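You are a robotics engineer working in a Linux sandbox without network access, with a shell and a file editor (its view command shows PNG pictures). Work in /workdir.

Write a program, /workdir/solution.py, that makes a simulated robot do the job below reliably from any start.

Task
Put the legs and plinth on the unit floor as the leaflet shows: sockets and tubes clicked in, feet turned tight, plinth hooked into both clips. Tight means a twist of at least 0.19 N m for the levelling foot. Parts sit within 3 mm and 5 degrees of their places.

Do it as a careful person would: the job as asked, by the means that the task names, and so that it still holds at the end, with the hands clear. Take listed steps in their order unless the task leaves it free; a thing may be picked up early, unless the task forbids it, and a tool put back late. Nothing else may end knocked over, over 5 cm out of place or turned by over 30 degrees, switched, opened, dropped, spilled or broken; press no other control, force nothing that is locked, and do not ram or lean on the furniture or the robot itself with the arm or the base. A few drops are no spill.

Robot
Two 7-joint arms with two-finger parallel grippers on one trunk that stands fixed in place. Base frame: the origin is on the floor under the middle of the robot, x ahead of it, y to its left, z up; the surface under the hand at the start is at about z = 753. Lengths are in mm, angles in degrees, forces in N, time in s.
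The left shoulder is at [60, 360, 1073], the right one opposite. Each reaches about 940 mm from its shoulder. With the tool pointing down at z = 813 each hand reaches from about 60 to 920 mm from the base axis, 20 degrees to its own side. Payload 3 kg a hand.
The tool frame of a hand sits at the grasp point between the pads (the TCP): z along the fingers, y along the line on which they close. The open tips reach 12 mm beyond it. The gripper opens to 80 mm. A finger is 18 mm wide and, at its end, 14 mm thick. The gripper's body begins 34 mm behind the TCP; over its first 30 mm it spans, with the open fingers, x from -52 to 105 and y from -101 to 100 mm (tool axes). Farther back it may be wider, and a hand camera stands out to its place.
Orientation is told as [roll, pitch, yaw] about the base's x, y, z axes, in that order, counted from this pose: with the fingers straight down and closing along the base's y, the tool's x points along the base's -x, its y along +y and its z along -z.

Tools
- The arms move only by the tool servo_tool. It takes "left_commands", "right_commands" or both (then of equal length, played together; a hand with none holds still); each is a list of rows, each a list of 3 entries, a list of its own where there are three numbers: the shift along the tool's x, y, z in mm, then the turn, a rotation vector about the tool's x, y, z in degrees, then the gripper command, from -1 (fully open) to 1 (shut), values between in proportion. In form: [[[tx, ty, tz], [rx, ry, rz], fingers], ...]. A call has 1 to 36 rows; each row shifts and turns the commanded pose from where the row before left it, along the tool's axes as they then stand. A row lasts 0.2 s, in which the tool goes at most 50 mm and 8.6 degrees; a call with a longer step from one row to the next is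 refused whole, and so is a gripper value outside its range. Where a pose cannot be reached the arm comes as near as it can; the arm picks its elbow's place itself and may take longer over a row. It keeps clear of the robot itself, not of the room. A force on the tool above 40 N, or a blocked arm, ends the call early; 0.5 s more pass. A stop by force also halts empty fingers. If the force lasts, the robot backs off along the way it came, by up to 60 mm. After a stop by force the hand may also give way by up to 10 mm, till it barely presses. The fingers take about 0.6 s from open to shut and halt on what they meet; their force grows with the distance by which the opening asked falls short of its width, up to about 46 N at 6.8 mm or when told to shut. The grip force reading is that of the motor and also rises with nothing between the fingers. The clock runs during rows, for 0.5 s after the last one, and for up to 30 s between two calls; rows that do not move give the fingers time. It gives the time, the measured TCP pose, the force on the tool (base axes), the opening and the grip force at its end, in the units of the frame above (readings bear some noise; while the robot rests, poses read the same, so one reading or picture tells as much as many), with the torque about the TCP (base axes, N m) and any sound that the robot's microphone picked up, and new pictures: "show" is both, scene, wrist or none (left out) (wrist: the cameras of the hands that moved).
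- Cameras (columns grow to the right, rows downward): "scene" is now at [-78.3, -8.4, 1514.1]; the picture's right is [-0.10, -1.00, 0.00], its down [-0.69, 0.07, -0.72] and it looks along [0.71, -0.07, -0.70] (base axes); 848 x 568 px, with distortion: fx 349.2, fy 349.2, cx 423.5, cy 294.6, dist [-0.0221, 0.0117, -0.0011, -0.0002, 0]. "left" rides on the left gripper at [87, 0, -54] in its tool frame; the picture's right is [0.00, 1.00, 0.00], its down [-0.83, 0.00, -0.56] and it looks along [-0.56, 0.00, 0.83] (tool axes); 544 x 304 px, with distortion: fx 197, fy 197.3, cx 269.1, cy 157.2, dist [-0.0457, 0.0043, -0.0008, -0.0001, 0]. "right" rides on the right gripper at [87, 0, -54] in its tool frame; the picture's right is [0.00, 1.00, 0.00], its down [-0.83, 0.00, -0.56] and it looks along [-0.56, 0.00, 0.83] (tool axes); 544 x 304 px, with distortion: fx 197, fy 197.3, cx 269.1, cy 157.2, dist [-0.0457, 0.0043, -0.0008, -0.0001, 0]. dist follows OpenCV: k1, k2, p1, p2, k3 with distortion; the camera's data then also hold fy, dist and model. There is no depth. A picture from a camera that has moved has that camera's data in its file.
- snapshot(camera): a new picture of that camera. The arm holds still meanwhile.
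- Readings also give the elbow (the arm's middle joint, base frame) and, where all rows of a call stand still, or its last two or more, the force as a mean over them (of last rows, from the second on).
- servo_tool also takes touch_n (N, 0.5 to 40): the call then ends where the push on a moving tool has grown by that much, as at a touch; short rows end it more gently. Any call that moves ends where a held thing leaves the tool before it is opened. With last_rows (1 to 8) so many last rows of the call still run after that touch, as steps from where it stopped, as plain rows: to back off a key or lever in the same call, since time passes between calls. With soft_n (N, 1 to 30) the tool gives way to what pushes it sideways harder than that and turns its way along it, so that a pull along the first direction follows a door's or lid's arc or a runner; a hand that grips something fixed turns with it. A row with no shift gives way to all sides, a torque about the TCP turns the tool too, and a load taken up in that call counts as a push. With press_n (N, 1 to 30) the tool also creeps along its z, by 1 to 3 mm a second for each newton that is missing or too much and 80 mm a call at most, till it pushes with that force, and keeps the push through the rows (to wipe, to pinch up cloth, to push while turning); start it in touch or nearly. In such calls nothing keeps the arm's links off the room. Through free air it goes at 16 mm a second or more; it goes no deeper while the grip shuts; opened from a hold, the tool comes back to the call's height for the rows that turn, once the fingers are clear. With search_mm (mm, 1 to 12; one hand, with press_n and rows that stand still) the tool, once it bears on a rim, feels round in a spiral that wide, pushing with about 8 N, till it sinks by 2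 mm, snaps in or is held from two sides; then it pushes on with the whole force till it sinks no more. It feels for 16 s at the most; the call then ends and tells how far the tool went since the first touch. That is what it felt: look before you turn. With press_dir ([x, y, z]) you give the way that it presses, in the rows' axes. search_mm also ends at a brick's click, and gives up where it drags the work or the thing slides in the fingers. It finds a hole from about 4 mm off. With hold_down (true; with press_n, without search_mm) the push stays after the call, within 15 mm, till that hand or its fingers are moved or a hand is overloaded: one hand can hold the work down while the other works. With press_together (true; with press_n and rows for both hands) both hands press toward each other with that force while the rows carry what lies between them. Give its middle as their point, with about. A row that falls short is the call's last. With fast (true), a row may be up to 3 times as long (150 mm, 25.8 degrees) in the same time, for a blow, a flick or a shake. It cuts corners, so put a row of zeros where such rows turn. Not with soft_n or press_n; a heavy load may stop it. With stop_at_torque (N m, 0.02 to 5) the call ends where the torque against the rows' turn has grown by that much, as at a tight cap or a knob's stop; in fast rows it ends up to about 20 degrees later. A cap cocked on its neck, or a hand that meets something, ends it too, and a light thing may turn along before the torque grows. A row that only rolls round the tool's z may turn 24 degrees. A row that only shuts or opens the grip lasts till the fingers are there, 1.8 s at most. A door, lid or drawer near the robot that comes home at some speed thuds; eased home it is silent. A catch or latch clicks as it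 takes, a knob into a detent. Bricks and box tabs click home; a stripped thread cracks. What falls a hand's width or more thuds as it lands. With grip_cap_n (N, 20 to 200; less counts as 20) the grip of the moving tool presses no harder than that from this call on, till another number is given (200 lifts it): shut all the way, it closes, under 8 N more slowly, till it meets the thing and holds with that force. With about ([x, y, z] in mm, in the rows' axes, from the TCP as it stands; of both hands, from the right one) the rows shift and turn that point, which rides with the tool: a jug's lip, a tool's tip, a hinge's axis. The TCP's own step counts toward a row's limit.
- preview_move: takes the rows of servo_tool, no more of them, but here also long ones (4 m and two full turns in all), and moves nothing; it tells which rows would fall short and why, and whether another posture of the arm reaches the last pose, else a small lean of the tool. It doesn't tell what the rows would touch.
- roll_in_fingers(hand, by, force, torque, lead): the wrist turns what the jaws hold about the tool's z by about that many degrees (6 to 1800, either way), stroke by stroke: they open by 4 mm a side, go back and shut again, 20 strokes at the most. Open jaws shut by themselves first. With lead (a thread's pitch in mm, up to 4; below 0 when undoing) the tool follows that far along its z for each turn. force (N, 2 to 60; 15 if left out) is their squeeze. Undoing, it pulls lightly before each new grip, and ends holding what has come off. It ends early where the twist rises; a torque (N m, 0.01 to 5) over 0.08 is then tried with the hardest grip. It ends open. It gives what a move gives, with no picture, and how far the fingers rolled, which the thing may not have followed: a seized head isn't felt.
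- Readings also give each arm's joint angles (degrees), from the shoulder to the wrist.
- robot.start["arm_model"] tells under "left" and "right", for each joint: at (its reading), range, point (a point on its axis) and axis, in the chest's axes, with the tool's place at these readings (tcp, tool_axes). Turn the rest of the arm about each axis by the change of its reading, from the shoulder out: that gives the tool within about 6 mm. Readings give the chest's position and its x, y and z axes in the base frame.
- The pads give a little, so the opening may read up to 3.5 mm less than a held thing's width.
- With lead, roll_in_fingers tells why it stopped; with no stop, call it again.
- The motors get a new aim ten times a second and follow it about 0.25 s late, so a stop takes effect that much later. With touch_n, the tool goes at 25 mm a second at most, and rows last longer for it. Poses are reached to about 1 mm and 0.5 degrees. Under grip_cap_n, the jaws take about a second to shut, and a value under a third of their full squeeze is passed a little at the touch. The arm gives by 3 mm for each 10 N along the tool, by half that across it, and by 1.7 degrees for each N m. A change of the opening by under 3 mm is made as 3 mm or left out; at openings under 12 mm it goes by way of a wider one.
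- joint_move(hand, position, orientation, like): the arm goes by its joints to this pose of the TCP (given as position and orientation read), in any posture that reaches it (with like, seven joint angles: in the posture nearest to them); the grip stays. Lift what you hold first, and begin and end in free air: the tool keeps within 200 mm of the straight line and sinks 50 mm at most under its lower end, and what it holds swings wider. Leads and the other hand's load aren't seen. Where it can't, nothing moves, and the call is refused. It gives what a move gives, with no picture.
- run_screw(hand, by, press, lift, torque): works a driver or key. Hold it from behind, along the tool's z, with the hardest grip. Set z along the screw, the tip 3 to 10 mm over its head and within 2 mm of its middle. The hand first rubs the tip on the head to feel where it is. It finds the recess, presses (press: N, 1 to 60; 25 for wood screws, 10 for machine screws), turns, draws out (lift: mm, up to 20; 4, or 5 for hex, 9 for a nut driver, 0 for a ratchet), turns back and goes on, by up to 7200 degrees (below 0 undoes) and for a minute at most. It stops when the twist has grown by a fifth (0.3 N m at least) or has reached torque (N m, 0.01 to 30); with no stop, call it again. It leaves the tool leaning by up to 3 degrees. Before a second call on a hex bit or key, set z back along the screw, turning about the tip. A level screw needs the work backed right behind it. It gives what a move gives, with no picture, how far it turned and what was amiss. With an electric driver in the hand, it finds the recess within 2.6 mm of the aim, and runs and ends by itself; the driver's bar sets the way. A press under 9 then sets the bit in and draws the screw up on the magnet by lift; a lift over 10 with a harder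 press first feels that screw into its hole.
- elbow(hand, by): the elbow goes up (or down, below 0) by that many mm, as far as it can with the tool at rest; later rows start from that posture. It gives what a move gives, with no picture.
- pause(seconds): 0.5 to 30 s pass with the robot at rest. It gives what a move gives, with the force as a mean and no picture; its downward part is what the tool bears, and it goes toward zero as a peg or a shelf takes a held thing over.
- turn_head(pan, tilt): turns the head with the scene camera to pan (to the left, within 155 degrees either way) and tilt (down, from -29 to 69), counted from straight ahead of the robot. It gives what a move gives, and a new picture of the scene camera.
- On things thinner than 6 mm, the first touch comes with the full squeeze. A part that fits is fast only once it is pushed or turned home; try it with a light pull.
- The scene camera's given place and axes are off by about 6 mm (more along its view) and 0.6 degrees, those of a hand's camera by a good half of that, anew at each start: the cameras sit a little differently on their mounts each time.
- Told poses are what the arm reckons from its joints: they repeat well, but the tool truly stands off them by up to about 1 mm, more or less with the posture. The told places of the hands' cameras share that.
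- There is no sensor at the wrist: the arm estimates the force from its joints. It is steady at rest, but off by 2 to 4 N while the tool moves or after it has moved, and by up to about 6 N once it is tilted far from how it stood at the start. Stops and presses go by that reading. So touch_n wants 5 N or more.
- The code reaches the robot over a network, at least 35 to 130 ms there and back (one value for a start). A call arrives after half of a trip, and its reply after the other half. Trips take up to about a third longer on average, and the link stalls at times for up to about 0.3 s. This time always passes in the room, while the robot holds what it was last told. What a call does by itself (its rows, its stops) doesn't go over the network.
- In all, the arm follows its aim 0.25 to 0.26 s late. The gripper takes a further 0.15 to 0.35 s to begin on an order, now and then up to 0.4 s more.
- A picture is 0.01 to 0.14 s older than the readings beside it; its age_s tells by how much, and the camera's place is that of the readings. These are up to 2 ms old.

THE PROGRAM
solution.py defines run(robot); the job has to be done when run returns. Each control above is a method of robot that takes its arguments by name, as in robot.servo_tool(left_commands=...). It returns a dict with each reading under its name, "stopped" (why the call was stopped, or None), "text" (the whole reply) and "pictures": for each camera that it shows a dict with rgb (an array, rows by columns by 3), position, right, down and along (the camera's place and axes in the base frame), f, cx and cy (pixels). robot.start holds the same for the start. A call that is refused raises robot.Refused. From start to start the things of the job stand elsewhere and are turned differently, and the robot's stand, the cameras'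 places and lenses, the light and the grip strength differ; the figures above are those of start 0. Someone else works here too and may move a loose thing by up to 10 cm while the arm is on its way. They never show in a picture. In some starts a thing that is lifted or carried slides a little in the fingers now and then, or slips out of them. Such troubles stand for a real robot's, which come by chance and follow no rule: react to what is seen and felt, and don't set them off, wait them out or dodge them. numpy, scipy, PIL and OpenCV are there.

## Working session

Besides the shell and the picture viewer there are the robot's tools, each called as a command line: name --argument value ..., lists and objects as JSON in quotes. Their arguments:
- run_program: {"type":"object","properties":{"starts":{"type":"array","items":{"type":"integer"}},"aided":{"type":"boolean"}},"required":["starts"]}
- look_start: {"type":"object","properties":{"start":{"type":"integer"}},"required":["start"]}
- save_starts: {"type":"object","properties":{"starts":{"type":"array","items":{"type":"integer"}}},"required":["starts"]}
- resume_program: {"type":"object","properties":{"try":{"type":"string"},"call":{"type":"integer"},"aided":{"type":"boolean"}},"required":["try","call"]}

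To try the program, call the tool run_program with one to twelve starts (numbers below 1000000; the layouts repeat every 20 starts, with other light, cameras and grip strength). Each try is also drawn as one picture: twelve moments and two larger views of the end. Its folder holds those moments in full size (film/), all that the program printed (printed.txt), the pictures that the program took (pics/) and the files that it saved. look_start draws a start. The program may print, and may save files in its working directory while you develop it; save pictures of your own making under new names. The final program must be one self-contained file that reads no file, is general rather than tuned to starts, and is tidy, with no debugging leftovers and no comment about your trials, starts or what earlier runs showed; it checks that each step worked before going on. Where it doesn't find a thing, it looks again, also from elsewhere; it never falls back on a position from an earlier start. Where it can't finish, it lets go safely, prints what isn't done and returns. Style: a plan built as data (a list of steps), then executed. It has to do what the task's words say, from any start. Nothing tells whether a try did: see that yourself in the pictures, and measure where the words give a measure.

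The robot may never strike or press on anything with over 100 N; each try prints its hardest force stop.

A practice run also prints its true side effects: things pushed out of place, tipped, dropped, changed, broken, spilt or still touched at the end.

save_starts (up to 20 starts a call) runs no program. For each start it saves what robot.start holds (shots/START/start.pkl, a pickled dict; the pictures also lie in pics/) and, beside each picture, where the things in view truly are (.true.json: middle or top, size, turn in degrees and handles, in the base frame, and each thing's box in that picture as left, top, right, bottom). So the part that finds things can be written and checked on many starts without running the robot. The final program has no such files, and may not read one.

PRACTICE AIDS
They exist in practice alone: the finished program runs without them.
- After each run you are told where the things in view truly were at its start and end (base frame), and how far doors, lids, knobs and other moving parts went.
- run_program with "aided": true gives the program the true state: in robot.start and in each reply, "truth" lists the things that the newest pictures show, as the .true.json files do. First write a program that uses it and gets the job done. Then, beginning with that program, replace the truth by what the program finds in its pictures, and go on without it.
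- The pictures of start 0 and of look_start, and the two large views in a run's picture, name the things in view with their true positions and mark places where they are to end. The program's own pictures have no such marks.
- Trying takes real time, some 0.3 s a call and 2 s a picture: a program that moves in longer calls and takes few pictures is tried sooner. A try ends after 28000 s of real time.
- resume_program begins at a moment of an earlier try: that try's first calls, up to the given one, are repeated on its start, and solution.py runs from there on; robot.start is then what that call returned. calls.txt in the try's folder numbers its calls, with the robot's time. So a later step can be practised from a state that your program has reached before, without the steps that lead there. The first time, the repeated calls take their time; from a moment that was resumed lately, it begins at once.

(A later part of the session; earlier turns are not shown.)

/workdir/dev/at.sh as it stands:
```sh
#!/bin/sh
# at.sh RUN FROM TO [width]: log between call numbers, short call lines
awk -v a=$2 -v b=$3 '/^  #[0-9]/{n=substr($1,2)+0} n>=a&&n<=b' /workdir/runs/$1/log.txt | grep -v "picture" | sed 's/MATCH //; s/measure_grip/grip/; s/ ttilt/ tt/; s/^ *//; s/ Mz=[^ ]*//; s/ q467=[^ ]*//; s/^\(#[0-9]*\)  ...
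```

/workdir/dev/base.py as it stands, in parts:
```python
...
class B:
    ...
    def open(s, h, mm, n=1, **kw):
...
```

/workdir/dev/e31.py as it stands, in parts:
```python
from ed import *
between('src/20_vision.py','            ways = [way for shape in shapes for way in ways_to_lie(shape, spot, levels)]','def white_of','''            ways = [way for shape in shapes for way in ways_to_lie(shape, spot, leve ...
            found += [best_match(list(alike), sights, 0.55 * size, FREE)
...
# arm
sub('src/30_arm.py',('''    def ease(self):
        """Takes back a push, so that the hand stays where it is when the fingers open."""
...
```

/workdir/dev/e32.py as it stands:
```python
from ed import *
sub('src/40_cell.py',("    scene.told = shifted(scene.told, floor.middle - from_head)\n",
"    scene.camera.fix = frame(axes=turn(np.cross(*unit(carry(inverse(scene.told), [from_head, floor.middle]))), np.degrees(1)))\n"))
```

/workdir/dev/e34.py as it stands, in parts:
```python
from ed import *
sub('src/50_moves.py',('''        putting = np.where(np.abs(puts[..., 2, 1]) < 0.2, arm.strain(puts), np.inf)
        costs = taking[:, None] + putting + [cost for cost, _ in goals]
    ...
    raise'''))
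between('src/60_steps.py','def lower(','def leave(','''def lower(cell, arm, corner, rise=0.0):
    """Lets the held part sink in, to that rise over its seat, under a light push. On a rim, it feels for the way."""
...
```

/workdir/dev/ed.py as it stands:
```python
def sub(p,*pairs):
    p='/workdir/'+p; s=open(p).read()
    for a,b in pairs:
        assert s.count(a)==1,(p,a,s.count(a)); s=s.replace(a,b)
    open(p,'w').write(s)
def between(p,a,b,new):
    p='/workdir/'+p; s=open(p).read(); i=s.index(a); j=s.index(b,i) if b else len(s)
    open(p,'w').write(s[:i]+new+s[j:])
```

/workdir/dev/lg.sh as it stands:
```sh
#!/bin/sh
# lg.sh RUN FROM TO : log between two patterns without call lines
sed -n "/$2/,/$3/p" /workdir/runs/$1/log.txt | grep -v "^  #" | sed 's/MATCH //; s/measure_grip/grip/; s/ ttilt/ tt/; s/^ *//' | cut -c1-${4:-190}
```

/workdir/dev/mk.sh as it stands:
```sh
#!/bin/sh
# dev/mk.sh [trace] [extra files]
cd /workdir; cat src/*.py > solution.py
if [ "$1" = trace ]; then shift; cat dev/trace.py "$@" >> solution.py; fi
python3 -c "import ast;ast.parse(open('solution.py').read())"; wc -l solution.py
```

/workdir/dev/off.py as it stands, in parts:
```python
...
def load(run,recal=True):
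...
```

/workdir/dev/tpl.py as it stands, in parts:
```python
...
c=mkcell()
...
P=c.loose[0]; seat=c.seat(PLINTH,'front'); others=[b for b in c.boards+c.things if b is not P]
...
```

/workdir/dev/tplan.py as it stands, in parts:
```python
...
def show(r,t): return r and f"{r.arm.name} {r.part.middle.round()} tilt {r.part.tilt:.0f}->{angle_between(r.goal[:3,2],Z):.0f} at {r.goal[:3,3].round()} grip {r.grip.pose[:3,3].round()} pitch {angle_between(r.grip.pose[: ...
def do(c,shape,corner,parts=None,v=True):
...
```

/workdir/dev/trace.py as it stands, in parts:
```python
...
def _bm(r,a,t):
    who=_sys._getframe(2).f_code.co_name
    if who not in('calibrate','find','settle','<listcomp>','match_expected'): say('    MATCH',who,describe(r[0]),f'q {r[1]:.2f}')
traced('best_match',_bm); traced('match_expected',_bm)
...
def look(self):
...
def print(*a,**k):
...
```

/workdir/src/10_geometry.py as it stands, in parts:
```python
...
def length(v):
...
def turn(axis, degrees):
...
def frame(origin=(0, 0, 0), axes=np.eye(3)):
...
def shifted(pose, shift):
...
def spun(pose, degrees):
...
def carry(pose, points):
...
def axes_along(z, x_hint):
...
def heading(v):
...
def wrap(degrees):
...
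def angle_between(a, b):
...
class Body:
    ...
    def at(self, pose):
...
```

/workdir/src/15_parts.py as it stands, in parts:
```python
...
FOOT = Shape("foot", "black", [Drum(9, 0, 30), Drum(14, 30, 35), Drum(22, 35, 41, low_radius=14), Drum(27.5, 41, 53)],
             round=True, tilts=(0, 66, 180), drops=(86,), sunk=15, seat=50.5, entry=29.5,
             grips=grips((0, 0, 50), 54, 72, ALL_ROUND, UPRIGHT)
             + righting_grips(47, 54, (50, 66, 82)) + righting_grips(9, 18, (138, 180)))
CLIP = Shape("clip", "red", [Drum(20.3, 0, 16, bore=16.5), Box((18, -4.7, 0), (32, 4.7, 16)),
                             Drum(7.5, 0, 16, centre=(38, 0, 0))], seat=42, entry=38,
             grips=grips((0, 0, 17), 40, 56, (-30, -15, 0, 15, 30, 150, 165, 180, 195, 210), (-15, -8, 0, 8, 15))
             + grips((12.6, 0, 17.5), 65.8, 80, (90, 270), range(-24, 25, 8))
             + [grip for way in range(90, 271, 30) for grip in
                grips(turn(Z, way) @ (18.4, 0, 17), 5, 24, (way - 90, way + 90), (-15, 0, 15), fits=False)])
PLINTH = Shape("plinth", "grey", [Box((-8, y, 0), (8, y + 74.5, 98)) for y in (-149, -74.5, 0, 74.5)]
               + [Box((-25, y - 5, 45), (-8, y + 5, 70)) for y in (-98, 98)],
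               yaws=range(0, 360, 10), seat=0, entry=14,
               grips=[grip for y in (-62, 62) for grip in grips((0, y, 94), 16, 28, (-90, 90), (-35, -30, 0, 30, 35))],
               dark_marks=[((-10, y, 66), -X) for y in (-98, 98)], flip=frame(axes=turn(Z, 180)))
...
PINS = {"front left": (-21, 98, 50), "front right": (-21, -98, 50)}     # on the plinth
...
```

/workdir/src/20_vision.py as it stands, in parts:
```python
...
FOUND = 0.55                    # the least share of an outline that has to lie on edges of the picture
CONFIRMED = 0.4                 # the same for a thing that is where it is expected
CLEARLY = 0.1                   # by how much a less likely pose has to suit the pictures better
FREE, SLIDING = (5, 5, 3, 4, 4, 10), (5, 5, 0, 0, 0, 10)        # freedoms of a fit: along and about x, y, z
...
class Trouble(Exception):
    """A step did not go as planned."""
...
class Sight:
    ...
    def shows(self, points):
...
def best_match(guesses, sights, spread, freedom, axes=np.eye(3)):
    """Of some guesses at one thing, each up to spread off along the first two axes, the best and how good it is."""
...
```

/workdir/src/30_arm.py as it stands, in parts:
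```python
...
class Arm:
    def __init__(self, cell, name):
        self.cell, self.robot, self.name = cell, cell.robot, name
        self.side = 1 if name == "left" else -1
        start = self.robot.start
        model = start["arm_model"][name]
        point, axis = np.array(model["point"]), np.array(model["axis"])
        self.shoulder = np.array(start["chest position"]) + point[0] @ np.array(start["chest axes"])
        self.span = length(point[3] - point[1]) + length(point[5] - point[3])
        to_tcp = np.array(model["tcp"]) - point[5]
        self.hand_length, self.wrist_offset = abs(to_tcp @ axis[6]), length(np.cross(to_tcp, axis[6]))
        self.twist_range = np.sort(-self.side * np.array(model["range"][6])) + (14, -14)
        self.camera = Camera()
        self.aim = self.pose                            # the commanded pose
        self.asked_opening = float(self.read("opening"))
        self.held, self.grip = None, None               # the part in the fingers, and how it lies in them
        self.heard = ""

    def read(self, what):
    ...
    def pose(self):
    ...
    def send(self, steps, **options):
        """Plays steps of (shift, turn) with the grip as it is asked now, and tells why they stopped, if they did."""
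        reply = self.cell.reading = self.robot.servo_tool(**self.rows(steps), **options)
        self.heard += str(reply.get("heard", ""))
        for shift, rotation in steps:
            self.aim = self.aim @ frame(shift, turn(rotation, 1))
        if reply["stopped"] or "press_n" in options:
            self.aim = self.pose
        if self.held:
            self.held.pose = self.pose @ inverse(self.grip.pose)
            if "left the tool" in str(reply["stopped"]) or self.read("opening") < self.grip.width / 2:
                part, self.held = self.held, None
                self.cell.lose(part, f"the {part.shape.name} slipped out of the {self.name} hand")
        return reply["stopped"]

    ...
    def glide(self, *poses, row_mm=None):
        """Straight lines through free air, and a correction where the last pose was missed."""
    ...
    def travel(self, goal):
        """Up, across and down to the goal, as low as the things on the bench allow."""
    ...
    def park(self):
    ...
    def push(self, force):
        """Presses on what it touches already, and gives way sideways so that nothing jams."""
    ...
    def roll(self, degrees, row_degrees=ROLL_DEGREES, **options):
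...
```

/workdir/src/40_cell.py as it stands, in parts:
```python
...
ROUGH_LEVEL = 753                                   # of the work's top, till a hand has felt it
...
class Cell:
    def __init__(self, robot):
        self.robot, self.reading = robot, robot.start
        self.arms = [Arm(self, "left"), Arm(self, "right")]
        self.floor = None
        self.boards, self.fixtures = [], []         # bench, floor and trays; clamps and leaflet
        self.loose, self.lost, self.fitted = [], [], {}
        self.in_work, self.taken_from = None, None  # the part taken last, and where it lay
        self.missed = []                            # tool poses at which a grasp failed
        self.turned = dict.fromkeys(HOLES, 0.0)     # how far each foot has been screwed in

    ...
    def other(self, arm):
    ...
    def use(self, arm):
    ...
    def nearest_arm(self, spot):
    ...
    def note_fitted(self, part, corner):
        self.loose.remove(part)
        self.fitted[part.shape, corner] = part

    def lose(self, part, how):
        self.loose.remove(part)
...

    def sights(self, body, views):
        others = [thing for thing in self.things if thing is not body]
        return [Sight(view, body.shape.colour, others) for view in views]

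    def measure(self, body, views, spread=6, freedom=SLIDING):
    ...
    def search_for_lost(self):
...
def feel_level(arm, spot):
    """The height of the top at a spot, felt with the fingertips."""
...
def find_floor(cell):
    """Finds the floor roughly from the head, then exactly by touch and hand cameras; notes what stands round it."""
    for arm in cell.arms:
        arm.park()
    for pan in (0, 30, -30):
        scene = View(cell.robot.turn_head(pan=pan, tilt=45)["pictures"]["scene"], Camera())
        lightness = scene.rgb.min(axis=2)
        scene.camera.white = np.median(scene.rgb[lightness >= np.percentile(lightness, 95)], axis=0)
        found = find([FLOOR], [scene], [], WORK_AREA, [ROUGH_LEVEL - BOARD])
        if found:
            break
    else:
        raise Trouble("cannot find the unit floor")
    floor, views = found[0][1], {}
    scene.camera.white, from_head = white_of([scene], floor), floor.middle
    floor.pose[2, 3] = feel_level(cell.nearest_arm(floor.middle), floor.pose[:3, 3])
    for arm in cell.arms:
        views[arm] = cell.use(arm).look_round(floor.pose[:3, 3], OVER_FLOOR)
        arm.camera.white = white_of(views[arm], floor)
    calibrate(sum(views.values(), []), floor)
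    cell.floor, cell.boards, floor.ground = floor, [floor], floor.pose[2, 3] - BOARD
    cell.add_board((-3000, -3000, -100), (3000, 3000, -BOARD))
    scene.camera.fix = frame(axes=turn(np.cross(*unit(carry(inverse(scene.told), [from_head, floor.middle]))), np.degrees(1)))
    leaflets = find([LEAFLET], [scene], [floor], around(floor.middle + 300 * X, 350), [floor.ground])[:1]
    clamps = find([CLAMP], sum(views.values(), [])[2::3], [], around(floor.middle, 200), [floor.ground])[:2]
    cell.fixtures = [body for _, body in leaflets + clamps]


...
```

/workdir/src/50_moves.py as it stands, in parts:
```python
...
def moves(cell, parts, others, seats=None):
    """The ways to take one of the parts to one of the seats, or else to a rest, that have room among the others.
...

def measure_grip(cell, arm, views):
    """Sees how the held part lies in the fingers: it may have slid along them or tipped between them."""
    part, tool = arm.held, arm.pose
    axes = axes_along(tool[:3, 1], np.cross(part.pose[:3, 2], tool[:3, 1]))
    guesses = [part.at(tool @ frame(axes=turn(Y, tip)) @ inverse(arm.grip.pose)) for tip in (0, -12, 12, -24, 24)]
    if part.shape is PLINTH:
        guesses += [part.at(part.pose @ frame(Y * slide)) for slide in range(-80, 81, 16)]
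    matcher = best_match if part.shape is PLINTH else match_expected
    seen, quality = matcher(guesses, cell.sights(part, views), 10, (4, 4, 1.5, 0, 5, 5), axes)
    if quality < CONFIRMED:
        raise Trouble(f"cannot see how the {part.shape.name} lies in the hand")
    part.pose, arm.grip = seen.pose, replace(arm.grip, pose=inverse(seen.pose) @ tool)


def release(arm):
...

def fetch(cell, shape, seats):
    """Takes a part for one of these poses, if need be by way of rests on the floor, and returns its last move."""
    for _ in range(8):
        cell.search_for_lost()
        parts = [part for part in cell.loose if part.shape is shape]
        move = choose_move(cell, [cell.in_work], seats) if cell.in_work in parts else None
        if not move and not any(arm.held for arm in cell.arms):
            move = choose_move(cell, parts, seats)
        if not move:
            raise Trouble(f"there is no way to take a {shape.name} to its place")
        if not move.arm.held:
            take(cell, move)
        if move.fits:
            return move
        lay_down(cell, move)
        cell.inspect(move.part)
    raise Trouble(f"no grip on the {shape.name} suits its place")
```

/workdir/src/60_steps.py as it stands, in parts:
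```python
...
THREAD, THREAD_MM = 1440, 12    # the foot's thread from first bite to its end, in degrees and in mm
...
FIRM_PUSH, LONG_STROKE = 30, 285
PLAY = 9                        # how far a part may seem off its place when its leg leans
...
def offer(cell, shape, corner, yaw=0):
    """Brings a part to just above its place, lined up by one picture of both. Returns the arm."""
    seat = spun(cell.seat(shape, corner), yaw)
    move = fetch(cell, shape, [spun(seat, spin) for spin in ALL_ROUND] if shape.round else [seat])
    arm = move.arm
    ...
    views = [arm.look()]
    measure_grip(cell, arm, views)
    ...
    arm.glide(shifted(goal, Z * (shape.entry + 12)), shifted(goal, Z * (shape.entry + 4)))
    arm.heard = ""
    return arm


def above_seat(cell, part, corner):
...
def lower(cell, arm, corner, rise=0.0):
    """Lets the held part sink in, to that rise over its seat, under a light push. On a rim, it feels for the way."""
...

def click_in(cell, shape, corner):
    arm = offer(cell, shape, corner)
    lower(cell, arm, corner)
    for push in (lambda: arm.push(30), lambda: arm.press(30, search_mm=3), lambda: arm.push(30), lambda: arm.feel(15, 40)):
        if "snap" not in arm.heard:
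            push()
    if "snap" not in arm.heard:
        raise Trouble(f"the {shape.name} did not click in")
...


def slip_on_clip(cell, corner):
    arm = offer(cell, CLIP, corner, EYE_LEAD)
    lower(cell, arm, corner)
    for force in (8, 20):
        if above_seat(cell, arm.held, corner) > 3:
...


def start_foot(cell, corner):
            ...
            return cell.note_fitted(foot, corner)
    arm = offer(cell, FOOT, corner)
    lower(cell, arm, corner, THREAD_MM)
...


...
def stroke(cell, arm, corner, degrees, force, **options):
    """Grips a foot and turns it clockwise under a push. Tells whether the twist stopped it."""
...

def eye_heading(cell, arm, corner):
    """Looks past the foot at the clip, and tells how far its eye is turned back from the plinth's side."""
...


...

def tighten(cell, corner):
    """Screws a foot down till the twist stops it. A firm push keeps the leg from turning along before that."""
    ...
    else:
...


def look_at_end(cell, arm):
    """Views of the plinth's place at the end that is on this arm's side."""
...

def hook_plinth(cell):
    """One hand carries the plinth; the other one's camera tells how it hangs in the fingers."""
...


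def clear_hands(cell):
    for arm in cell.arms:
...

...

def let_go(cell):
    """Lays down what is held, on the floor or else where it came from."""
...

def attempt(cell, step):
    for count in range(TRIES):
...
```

```bash
cd /workdir; python3 - <<'EOF'
import pickle,numpy as np
for s in (2,5,6,7,8,9,10,11):
    f=pickle.load(open(f'runs/020_start{s}/cams.pkl','rb'))['floor']; print(s,np.degrees(np.arccos(f[2,2])).round(2),end='; ')
EOF
echo; dev/lg.sh 020_start2 "STEP hook" "Not done" 230 | head -24; dev/at.sh 020_start2 846 853 200;  dev/at.sh 020_start2 1063 1069 200
```

```text
2 1.36; 5 3.09; 6 0.0; 7 2.42; 8 3.13; 9 2.91; 10 2.71; 11 0.0; 
STEP hook the plinth into both clips # 618
MOVE rest [714. -61. 758.] 0 3.7s ('right', 'plinth [724.3, -450.1, 807.5] tilt 0 yaw -89.9 ERR [-0.7, 0.9, 0.5] tt 0 tyaw -90.0', [0.0, -62.0, 94.0], 'pitch', 0, 'twists', [-9, -55], 'spare', [197, 126])
PRIOR take plinth [724.3, -450.1, 807.5] tilt 0 yaw -89.9 ERR [-0.7, 0.9, 0.5] tt 0 tyaw -90.0
measure plinth [724.2, -449.0, 807.5] tilt 0 yaw -90.0 ERR [-0.8, 2.0, 0.5] tt 0 tyaw -90.0 q 0.64
FIND ['plinth'] 1 0.4s
plinth [704.4, -56.1, 807.5] tilt 0 yaw -14.9 ERR [-0.6, 1.9, 0.5] tt 0 tyaw -15.0 q 0.68 g 758
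MOVE rest [714. -61. 758.] 0 3.7s ('right', 'plinth [704.4, -56.1, 807.5] tilt 0 yaw -14.9 ERR [-0.6, 1.9, 0.5] tt 0 tyaw -15.0', [0.0, -62.0, 94.0], 'pitch', 0, 'twists', [-54, -55], 'spare', [126, 126])
PRIOR take plinth [704.4, -56.1, 807.5] tilt 0 yaw -14.9 ERR [-0.6, 1.9, 0.5] tt 0 tyaw -15.0
measure plinth [703.5, -57.4, 807.5] tilt 0 yaw -15.0 ERR [-1.5, 0.6, 0.5] tt 0 tyaw -15.0 q 0.58
FIND ['plinth'] 1 0.4s
plinth [705.6, -58.0, 807.5] tilt 0 yaw -14.7 ERR [-0.4, 2.0, 0.5] tt 0 tyaw -15.0 q 0.68 g 758
MOVE rest [714. -61. 758.] 0 3.7s ('right', 'plinth [705.6, -58.0, 807.5] tilt 0 yaw -14.7 ERR [-0.4, 2.0, 0.5] tt 0 tyaw -15.0', [0.0, -62.0, 94.0], 'pitch', 0, 'twists', [-55, -55], 'spare', [125, 126])
PRIOR take plinth [705.6, -58.0, 807.5] tilt 0 yaw -14.7 ERR [-0.4, 2.0, 0.5] tt 0 tyaw -15.0
measure plinth [705.2, -59.1, 807.5] tilt 0 yaw -14.9 ERR [-0.8, 0.9, 0.5] tt 0 tyaw -15.0 q 0.56
FIND ['plinth'] 1 0.3s
plinth [704.9, -57.4, 807.5] tilt 0 yaw -14.8 ERR [-1.1, 2.6, 0.5] tt 0 tyaw -15.0 q 0.70 g 758
MOVE rest [714. -61. 758.] 0 3.7s ('right', 'plinth [704.9, -57.4, 807.5] tilt 0 yaw -14.8 ERR [-1.1, 2.6, 0.5] tt 0 tyaw -15.0', [0.0, -62.0, 94.0], 'pitch', 0, 'twists', [-55, -55], 'spare', [126, 126])
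PRIOR take plinth [704.9, -57.4, 807.5] tilt 0 yaw -14.8 ERR [-1.1, 2.6, 0.5] tt 0 tyaw -15.0
measure plinth [704.3, -59.0, 807.5] tilt 0 yaw -14.9 ERR [-1.7, 1.0, 0.5] tt 0 tyaw -15.0 q 0.59
FIND ['plinth'] 1 0.4s
plinth [705.2, -56.9, 807.5] tilt 0 yaw -14.7 ERR [-0.8, 3.1, 0.5] tt 0 tyaw -15.0 q 0.69 g 758
MOVE rest [714. -61. 758.] 0 3.7s ('right', 'plinth [705.2, -56.9, 807.5] tilt 0 yaw -14.7 ERR [-0.8, 3.1, 0.5] tt 0 tyaw -15.0', [0.0, -62.0, 94.0], 'pitch', 0, 'twists', [-55, -55], 'spare', [125, 126])
PRIOR take plinth [705.2, -56.9, 807.5] tilt 0 yaw -14.7 ERR [-0.8, 3.1, 0.5] tt 0 tyaw -15.0
measure plinth [704.5, -58.9, 807.5] tilt 0 yaw -14.8 ERR [-1.5, 1.1, 0.5] tt 0 tyaw -15.0 q 0.58
FIND [plinth] 1 0.3s
plinth [704.9,-57.5,807.5] tilt 0 yaw -14.6 ERR [-1.1,2.5,0.5] tt 0 tyaw -15.0 q 0.69 g 758
MOVE rest [714. -61. 758.] 0 3.7s (right,plinth [704.9,-57.5,807.5] tilt 0 yaw -14.6 ERR [-1.1,2.5,0.5] tt 0 tyaw -15.0,[0.0,-62.0,94.0],pitch,0,twists,[-55,-55],spare,[126,126])
#848 r19  p=[698.0,-119.4,888.7] o=[-0.2,0.3,75.3] F=[-1.3,0.0,1.5] op=27.8 
PRIOR take plinth [704.9,-57.5,807.5] tilt 0 yaw -14.6 ERR [-1.1,2.5,0.5] tt 0 tyaw -15.0
measure plinth [704.4,-58.6,807.5] tilt 0 yaw -14.8 ERR [-1.6,1.4,0.5] tt 0 tyaw -15.0 q 0.56
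#850 r5  p=[696.9,-120.3,853.2] o=[-0.2,0.3,75.2] F=[-2.6,-0.2,2.4] op=27.8 
#851 r1  p=[697.0,-120.4,853.2] o=[-0.2,0.3,75.2] F=[-2.8,-0.2,2.5] op=15.9 
#852 r3  p=[696.5,-120.6,889.2] o=[-0.2,0.3,75.3] F=[-2.0,-0.5,2.1] op=0.0 [ST the held thing left the tool; the commanded pose is now the measured one]
TROUBLE Trying to hook the plinth into both clips: the plinth slipped out of the right hand.
#853 l1  p=[420.3,599.6,1023.4] o=[0.1,0.2,33.8] F=[0.1,-1.0,-1.3] op=80.1 
#1064 r19  p=[697.3,-120.1,888.1] o=[-0.1,0.1,75.5] F=[-0.6,-0.4,1.4] op=27.8 
PRIOR take plinth [704.7,-58.4,807.5] tilt 0 yaw -14.6 ERR [-1.3,1.6,0.5] tt 0 tyaw -15.0
measure plinth [704.1,-59.6,807.5] tilt 0 yaw -14.8 ERR [-1.9,0.4,0.5] tt 0 tyaw -15.0 q 0.57
#1066 r5  p=[696.1,-121.7,852.7] o=[-0.1,0.1,75.4] F=[-3.2,-1.2,0.1] op=27.8 
#1067 r1  p=[696.2,-121.7,852.7] o=[-0.2,0.1,75.0] F=[-2.1,-0.2,0.2] op=15.9 
#1068 r3  p=[696.6,-121.4,889.4] o=[-0.1,0.1,74.9] F=[-2.4,1.1,0.4] op=0.0 [ST the held thing left the tool; the commanded pose is now the measured one]
TROUBLE Trying to hook the plinth into both clips: the plinth slipped out of the right hand.
#1069 r1  p=[696.6,-121.3,889.5] o=[-0.1,0.1,74.9] F=[-2.5,1.0,0.4] op=16.1 
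```

```bash
cd /workdir; for s in 6 11; do dev/lg.sh 020_start$s "STEP hook" "STEP take" 200; done; for r in 020_start6 020_start9 020_start11; do grep -B4 "slipped out" runs/$r/log.txt | grep "  #" | cut -c1-150 | sed 's/ Mz=[^ ]*//; s/ q467.*//'; grep -A40 "slipped out" runs/$r/log.txt | grep -A1 "FIND" | grep ERR | cut -c1-130; done
```

```text
STEP hook the plinth into both clips # 648
MOVE fit 0.1s ('right', 'plinth [725.7, -453.4, 807.7] tilt 0 yaw -90.0 ERR [0.7, -2.4, 0.7] tt 0 tyaw -90.0', [0.0, -62.0, 94.0], 'pitch', 30, 'twists', [-14, -83], 'spare', [278, 3])
PRIOR take plinth [725.7, -453.4, 807.7] tilt 0 yaw -90.0 ERR [0.7, -2.4, 0.7] tt 0 tyaw -90.0
measure plinth [725.7, -453.0, 807.7] tilt 0 yaw -90.0 ERR [0.7, -2.0, 0.7] tt 0 tyaw -90.0 q 0.54
PRIOR grip plinth [843.0, -61.6, 831.9] tilt 1 yaw 0.3 ERR [-0.0, 1.4, -0.1] tt 0 tyaw 0.0
grip plinth [840.7, -64.5, 832.5] tilt 1 yaw 0.3 ERR [-2.3, -1.5, 0.5] tt 0 tyaw 0.0 q 0.63
PRIOR leave plinth [842.2, -61.2, 807.7] tilt 0 yaw 0.4 ERR [-0.8, -1.2, 0.7] tt 0 tyaw 0.0
measure plinth [842.8, -61.3, 807.5] tilt 0 yaw 0.2 ERR [-0.2, -1.3, 0.5] tt 0 tyaw 0.0 q 0.56
PRIOR hook_plinth plinth [842.2, -61.2, 807.7] tilt 0 yaw 0.2 ERR [-0.8, -1.2, 0.7] tt 0 tyaw 0.0
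measure plinth [842.6, -61.2, 807.8] tilt 0 yaw 0.1 ERR [-0.4, -1.2, 0.8] tt 0 tyaw 0.0 q 0.61
PRIOR hook_plinth clip [804.1, 36.7, 808.7] tilt 0 yaw -0.1 ERR [-0.9, -1.3, 0.7] tt 0 tyaw 0.0
measure clip [804.0, 37.0, 808.7] tilt 0 yaw 0.4 ERR [-1.0, -1.0, 0.7] tt 0 tyaw 0.0 q 0.64
PRIOR hook_plinth clip [804.5, -159.4, 808.7] tilt 0 yaw -0.4 ERR [-0.5, -1.4, 0.7] tt 0 tyaw 1.0
measure clip [805.0, -159.3, 808.7] tilt 0 yaw 1.6 ERR [0.0, -1.3, 0.7] tt 0 tyaw 1.0 q 0.61
STEP take the hands clear # 709
STEP hook the plinth into both clips # 646
MOVE fit 0.0s ('right', 'plinth [725.8, -452.2, 807.3] tilt 0 yaw -90.1 ERR [0.8, -1.2, 0.3] tt 0 tyaw -90.0', [0.0, -62.0, 94.0], 'pitch', 30, 'twists', [-14, -83], 'spare', [278, 4])
PRIOR take plinth [725.8, -452.2, 807.3] tilt 0 yaw -90.1 ERR [0.8, -1.2, 0.3] tt 0 tyaw -90.0
measure plinth [725.9, -452.1, 807.3] tilt 0 yaw -90.2 ERR [0.9, -1.1, 0.3] tt 0 tyaw -90.0 q 0.43
PRIOR grip plinth [842.4, -61.7, 834.1] tilt 0 yaw -0.1 ERR [0.4, 1.3, 2.1] tt 0 tyaw 0.0
grip plinth [841.2, -64.7, 833.4] tilt 0 yaw 0.2 ERR [-0.8, -1.7, 1.4] tt 0 tyaw 0.0 q 0.68
PRIOR leave plinth [842.4, -61.1, 807.3] tilt 0 yaw -0.0 ERR [-0.6, -2.1, 0.3] tt 0 tyaw 0.0
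measure plinth [843.7, -61.1, 807.0] tilt 0 yaw -0.2 ERR [0.7, -2.1, 0.0] tt 0 tyaw 0.0 q 0.55
PRIOR hook_plinth plinth [842.4, -61.1, 807.3] tilt 0 yaw -0.2 ERR [-0.6, -2.1, 0.3] tt 0 tyaw 0.0
measure plinth [842.8, -60.2, 807.0] tilt 0 yaw -0.0 ERR [-0.2, -1.2, 0.0] tt 0 tyaw 0.0 q 0.63
PRIOR hook_plinth clip [804.7, 36.9, 808.3] tilt 0 yaw -0.5 ERR [-1.3, -1.1, 0.3] tt 0 tyaw 1.0
measure clip [804.6, 37.1, 808.3] tilt 0 yaw 0.6 ERR [-1.4, -0.9, 0.3] tt 0 tyaw 1.0 q 0.59
PRIOR hook_plinth clip [804.3, -158.7, 808.3] tilt 0 yaw 1.3 ERR [-0.7, -0.7, -0.7] tt 1 tyaw 2.0
measure clip [804.5, -159.0, 808.3] tilt 0 yaw 1.3 ERR [-0.5, -1.0, -0.7] tt 1 tyaw 2.0 q 0.60
STEP take the hands clear # 708
  #114 236.9 l3  p=[617.2,38.6,801.6] o=[0.1,-1.3,-29.7] F=[-0.1,0.5,-0.3] op=40.6
  #115 238.4 l8 {'press_n': 8} p=[617.4,38.2,791.4] o=[0.1,-1.3,-29.7] F=[0.9,0.4,-1.5] op=0.0
        socket [643.2, 24.9, 777.7] tilt 0 yaw 0.3 ERR [-1.8, -0.1, 0.7] ttilt 0 q 0.87 g 759
        socket [643.4, 24.9, 777.7] tilt 0 yaw 2.0 ERR [-1.6, -0.1, 0.7] ttilt 0 q 0.84 g 759
  #112 224.8 l5  p=[770.9,202.1,782.5] o=[0.2,0.5,-10.3] F=[-0.1,-1.2,1.0] op=56.2
  #113 226.5 l1  p=[771.0,202.1,782.7] o=[0.3,0.5,-10.3] F=[0.0,-1.2,0.8] op=40.6
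  #114 227.7 l3  p=[771.0,202.0,819.6] o=[0.2,0.4,-10.3] F=[-0.8,-1.0,0.0] op=30.6
  #217 424.5 r5  p=[768.9,-299.9,809.6] o=[-0.1,0.3,12.4] F=[0.9,0.2,0.9] op=50.0
  #218 426.3 r1  p=[768.8,-299.9,809.7] o=[-0.1,0.3,12.4] F=[1.2,-0.1,0.7] op=31.1
  #219 427.6 r3  p=[768.8,-299.9,845.4] o=[-0.1,0.3,12.3] F=[0.4,-0.9,-1.2] op=0.0
        socket [770.3, 201.1, 765.6] tilt 0 yaw -2.6 ERR [0.3, -0.9, 0.6] ttilt 0 q 0.90 g 759
        socket [770.4, 201.1, 765.6] tilt 0 yaw 0.5 ERR [0.4, -0.9, 0.6] ttilt 0 q 0.90 g 759
        tube [769.6, -299.8, 785.6] tilt 0 yaw -4.8 ERR [-0.4, 0.2, 0.6] ttilt 0 q 0.78 g 759
        tube [769.5, -299.7, 785.6] tilt 0 yaw -4.3 ERR [-0.5, 0.3, 0.6] ttilt 0 q 0.81 g 759
  #183 378.9 r5  p=[772.0,-300.5,808.8] o=[-0.2,0.2,0.0] F=[-0.4,-1.4,0.7] op=50.0
  #184 380.8 r1  p=[772.1,-300.5,808.8] o=[-0.2,0.2,0.0] F=[-0.4,-1.6,0.6] op=31.8
  #185 382.1 r3  p=[771.6,-300.2,844.9] o=[-0.2,0.2,0.0] F=[0.7,-0.3,-1.7] op=0.0
        tube [771.4, -300.4, 785.3] tilt 0 yaw -8.3 ERR [1.4, -0.4, 0.3] ttilt 0 q 0.79 g 758
        tube [771.3, -300.3, 785.3] tilt 0 yaw -1.0 ERR [1.3, -0.3, 0.3] ttilt 0 q 0.82 g 758
```

```bash
cd /workdir/dev && python3 - <<'EOF'
from ed import *
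sub('src/40_cell.py',("    floor.pose[2, 3] = feel_level(cell.nearest_arm(floor.middle), floor.pose[:3, 3])\n",
"""    level = feel_level(cell.nearest_arm(from_head), np.r_[from_head[:2], ROUGH_LEVEL])
    floor.pose = frame((*from_head[:2], level), turn(Z, heading(floor.pose[:3, 0])))
"""))
import re,glob,collections,numpy as np
Q=collections.defaultdict(list)
for f in glob.glob('/workdir/runs/0[12][70]_start*/log.txt'):
    who=None
    for l in open(f):
        if 'PRIOR' in l: who=l.split()[1]
        elif 'MATCH' in l:
            w=l.split(); Q[(who if w[1] in('measure','measure_grip') else w[1],w[2])].append(float(w[-1]))
for k,v in sorted(Q.items()): print(k,len(v),np.sort(v)[:5],np.median(v))
EOF
cd ..; dev/mk.sh trace
```

```text
('eye_heading', 'clip') 61 [0.55 0.56 0.57 0.59 0.62] 0.74
('grip', 'clip') 35 [0.65 0.65 0.68 0.68 0.68] 0.78
('grip', 'foot') 52 [0.49 0.58 0.59 0.6  0.61] 0.68
('grip', 'plinth') 7 [0.63 0.63 0.64 0.67 0.67] 0.67
('grip', 'socket') 114 [0.37 0.54 0.67 0.74 0.78] 0.84
('grip', 'tube') 84 [0.71 0.71 0.72 0.73 0.73] 0.78
('hook_plinth', 'clip') 14 [0.54 0.57 0.59 0.59 0.6 ] 0.61
('hook_plinth', 'plinth') 2 [0.61 0.63] 0.62
('leave', 'clip') 22 [0.61 0.71 0.71 0.73 0.74] 0.78
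('leave', 'foot') 32 [0.5  0.52 0.56 0.58 0.59] 0.75
('leave', 'plinth') 6 [0.51 0.54 0.55 0.56 0.59] 0.555
('leave', 'socket') 60 [0.78 0.81 0.83 0.84 0.84] 0.87
('leave', 'tube') 56 [0.67 0.68 0.68 0.69 0.69] 0.78
('offer', 'hole') 77 [0.28 0.66 0.67 0.67 0.68] 0.75
('offer', 'socket') 56 [0.7  0.73 0.73 0.73 0.73] 0.84
('offer', 'tube') 55 [0.42 0.54 0.56 0.56 0.57] 0.7
('take', 'clip') 38 [0.01 0.73 0.74 0.79 0.79] 0.84
('take', 'foot') 32 [0.45 0.68 0.72 0.73 0.73] 0.77
('take', 'plinth') 42 [0.16 0.42 0.43 0.44 0.54] 0.57
('take', 'socket') 73 [0.15 0.16 0.44 0.49 0.52] 0.84
('take', 'tube') 61 [0.45 0.61 0.62 0.62 0.64] 0.72
('tighten', 'foot') 32 [0.71 0.72 0.74 0.74 0.75] 0.77
1509 solution.py
```

```bash
cd /workdir/dev && cat > e35.py <<'EOF'
from ed import *
sub('src/20_vision.py',("CONFIRMED = 0.4 ","CONFIRMED = 0.33"))
sub('src/60_steps.py',('''def click_in(cell, shape, corner):
    arm = offer(cell, shape, corner)
''','''def is_there(cell, shape, corner, rise=0.0):
    """Tells whether a part that was lost lies in this place, or by that rise above it, and if so leaves it there."""
    cell.search_for_lost()
    place = shifted(cell.seat(shape, corner), Z * rise)
    for part in cell.loose:
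        if part.shape is shape and all(arm.held is not part for arm in cell.arms):
            if length((part.pose - place)[:3, 3]) < PLAY and part.tilt < 10:
                part.pose = frame(place[:3, 3], turn(Z, heading(part.pose[:3, 0])))
                cell.note_fitted(part, corner)
                return True
    return False


def click_in(cell, shape, corner):
    if "snap" in cell.heard and is_there(cell, shape, corner):
        return
    arm = offer(cell, shape, corner)
'''),('''        if "snap" not in arm.heard:
            push()
    if "snap" not in arm.heard:''','''        if "snap" not in cell.heard:
            push()
    if "snap" not in cell.heard:'''),('''    arm.heard = ""
    return arm''','''    cell.heard = ""
    return arm'''),('''def slip_on_clip(cell, corner):
''','''def slip_on_clip(cell, corner):
    if is_there(cell, CLIP, corner):
        return
'''))
between('src/60_steps.py','''    cell.search_for_lost()
    on_thread''','''    arm = offer(cell, FOOT''','''    if is_there(cell, FOOT, corner, THREAD_MM):
        return
''')
sub('src/30_arm.py',('        self.heard = ""\n',''),('self.heard += ','self.cell.heard += '))
sub('src/40_cell.py',('''        self.turned = dict''','''        self.heard = ""                             # the sounds since that part was offered to its place
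        self.turned = dict'''),('''        self.fitted[part.shape, corner] = part
''','''        self.fitted[part.shape, corner] = part
        self.heard = ""
'''))
between('src/60_steps.py','def eye_heading(','def tighten(','''def eye_turn(cell, corner):
    """How far a clip's eye is turned back from the plinth's side."""
    return wrap(heading(cell.fitted[CLIP, corner].pose[:3, 0]) - heading(cell.floor.pose[:3, 0]))


def see_eye(cell, corner, views, turns):
    """Notes which way a clip's eye points, trying these turns from the last known one. Tells whether it shows."""
    clip = cell.fitted[CLIP, corner]
    guesses = [clip.at(spun(clip.pose, yaw)) for yaw in turns]
    seen, quality = best_match(guesses, cell.sights(clip, views), 3, (3, 3, 0, 0, 0, 10))
    if quality > CONFIRMED:
        clip.pose = frame(clip.pose[:3, 3], seen.pose[:3, :3])
    return quality > CONFIRMED


def look_for_eye(cell, arm, corner):
    """Turns the hand over a foot till its camera sees the clip's eye from the side that it is on."""
    clip = cell.fitted[CLIP, corner]
    facing = np.clip(arm.twist(frame(arm.aim[:3, 3], axes_along(-Z, clip.pose[:3, 0]))), *arm.twist_range)
    for twist in (facing, *np.linspace(*arm.twist_range, 4)):
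        arm.roll(twist - arm.twist(arm.aim))
        if see_eye(cell, corner, [arm.look()], range(0, 360, 10)) and angle_between(clip.pose[:3, 0], arm.pose[:3, 0]) < 100:
            return
    raise Trouble("cannot see the clip's eye")


def turn_eye_forward(cell, arm, corner):
    """Turns the tight foot on, so that the leg and its clip follow, till the eye points to the plinth's side."""
    for _ in range(12):
        look_for_eye(cell, arm, corner)
        lacking = (eye_turn(cell, corner) + 2) % 360 - 2
        if lacking < 1.5:
            return
        stroke(cell, arm, corner, min(LONG_STROKE, lacking), FIRM_PUSH)
    raise Trouble("the clip's eye does not come round to the plinth's side")


''')
between('src/60_steps.py','def hook_plinth(','def clear_hands','''def askew_clips(cell):
    return [corner for corner in PINS if abs(eye_turn(cell, corner)) > 4.5]


def check_plinth(cell, plinth):
    """Looks from both ends whether the plinth stands in its place, with the clips' eyes under its hooks."""
    seat = cell.seat(PLINTH, "front")
    plinth.pose = seat
    views = [view for arm in cell.arms for view in look_at_end(cell, cell.use(arm))]
    guesses = [plinth.at(seat @ frame(Z * rise, turn(X, tip))) for rise in (0, 6, 12) for tip in (0, -3, 3)]
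    seen, quality = best_match(guesses, cell.sights(plinth, views), 6, FREE)
    if quality < CONFIRMED:
        cell.lose(plinth, "the plinth is not in its place")
    plinth.pose = seen.pose
    if not all([see_eye(cell, corner, views, range(-40, 41, 10)) for corner in PINS]) or askew_clips(cell):
        raise Trouble("a pin of the plinth has missed its clip")
    if length(carry(seen.pose, list(PINS.values())) - carry(seat, list(PINS.values()))).max() > 3:
        raise Trouble("the plinth does not sit right")
    cell.note_fitted(plinth, "front")


def hook_plinth(cell):
    """One hand carries the plinth; the other one's camera tells how it hangs in the fingers."""
    seat = cell.seat(PLINTH, "front")
    arm = fetch(cell, PLINTH, [seat]).arm
    for corner in askew_clips(cell):
        let_go(cell)
        tighten(cell, corner)
        arm = fetch(cell, PLINTH, [seat]).arm
    plinth, watcher = arm.held, cell.other(arm)
    arm.travel(shifted(seat @ arm.grip.pose, Z * (PLINTH.entry + 12)))
    measure_grip(cell, arm, look_at_end(cell, watcher))
    arm.glide(shifted(seat @ arm.grip.pose, Z * (PLINTH.entry + 4)))
    watcher.park()
    lower(cell, arm, "front")
    if above_seat(cell, plinth, "front") > 5:
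        raise Trouble("the plinth's pins did not go into the eyes")
    release(arm)
    check_plinth(cell, plinth)


''')
s=open('/workdir/src/60_steps.py').read(); i=s.index('def let_go'); j=s.index('def attempt'); lg=s[i:j]
sub('src/60_steps.py',(lg,''))
sub('src/50_moves.py',('def fetch(',lg+'def fetch('))
sub('src/40_cell.py',('''    def sights(self, body, views):
''','''    def sights(self, body, views):
        if not views:
            raise Trouble(f"no camera gets near enough to the {body.shape.name}")
'''))
sub('dev/trace.py',("if who not in('calibrate','find','settle','<listcomp>','match_expected')","if who not in('calibrate','find','settle','<listcomp>','match_expected','g')"))
EOF
python3 e35.py; cat >> tpl.py <<'EOF'
print('---')
r=next(moves(c,[P],c.boards+c.things)); print(show(r,0)); P.pose=r.goal; do(c,PLINTH,'front')
EOF
python3 tpl.py | sed -n '/---/,$p' | cut -c1-170; cd ..; dev/mk.sh trace
```

```text
---
right [ 725. -451.  807.] tilt 0->0 at [714. -62. 758.] grip [  0. -62.  94.] pitch 0 twist [-9, -55] spare [196, 126] 0.0s
plinth front True right [706. -60. 807.] tilt 0->0 at [851. -60. 758.] grip [  0. -62.  94.] pitch 30 twist [-67, -83] spare [175, 3] 0.0s
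1561 solution.py
```

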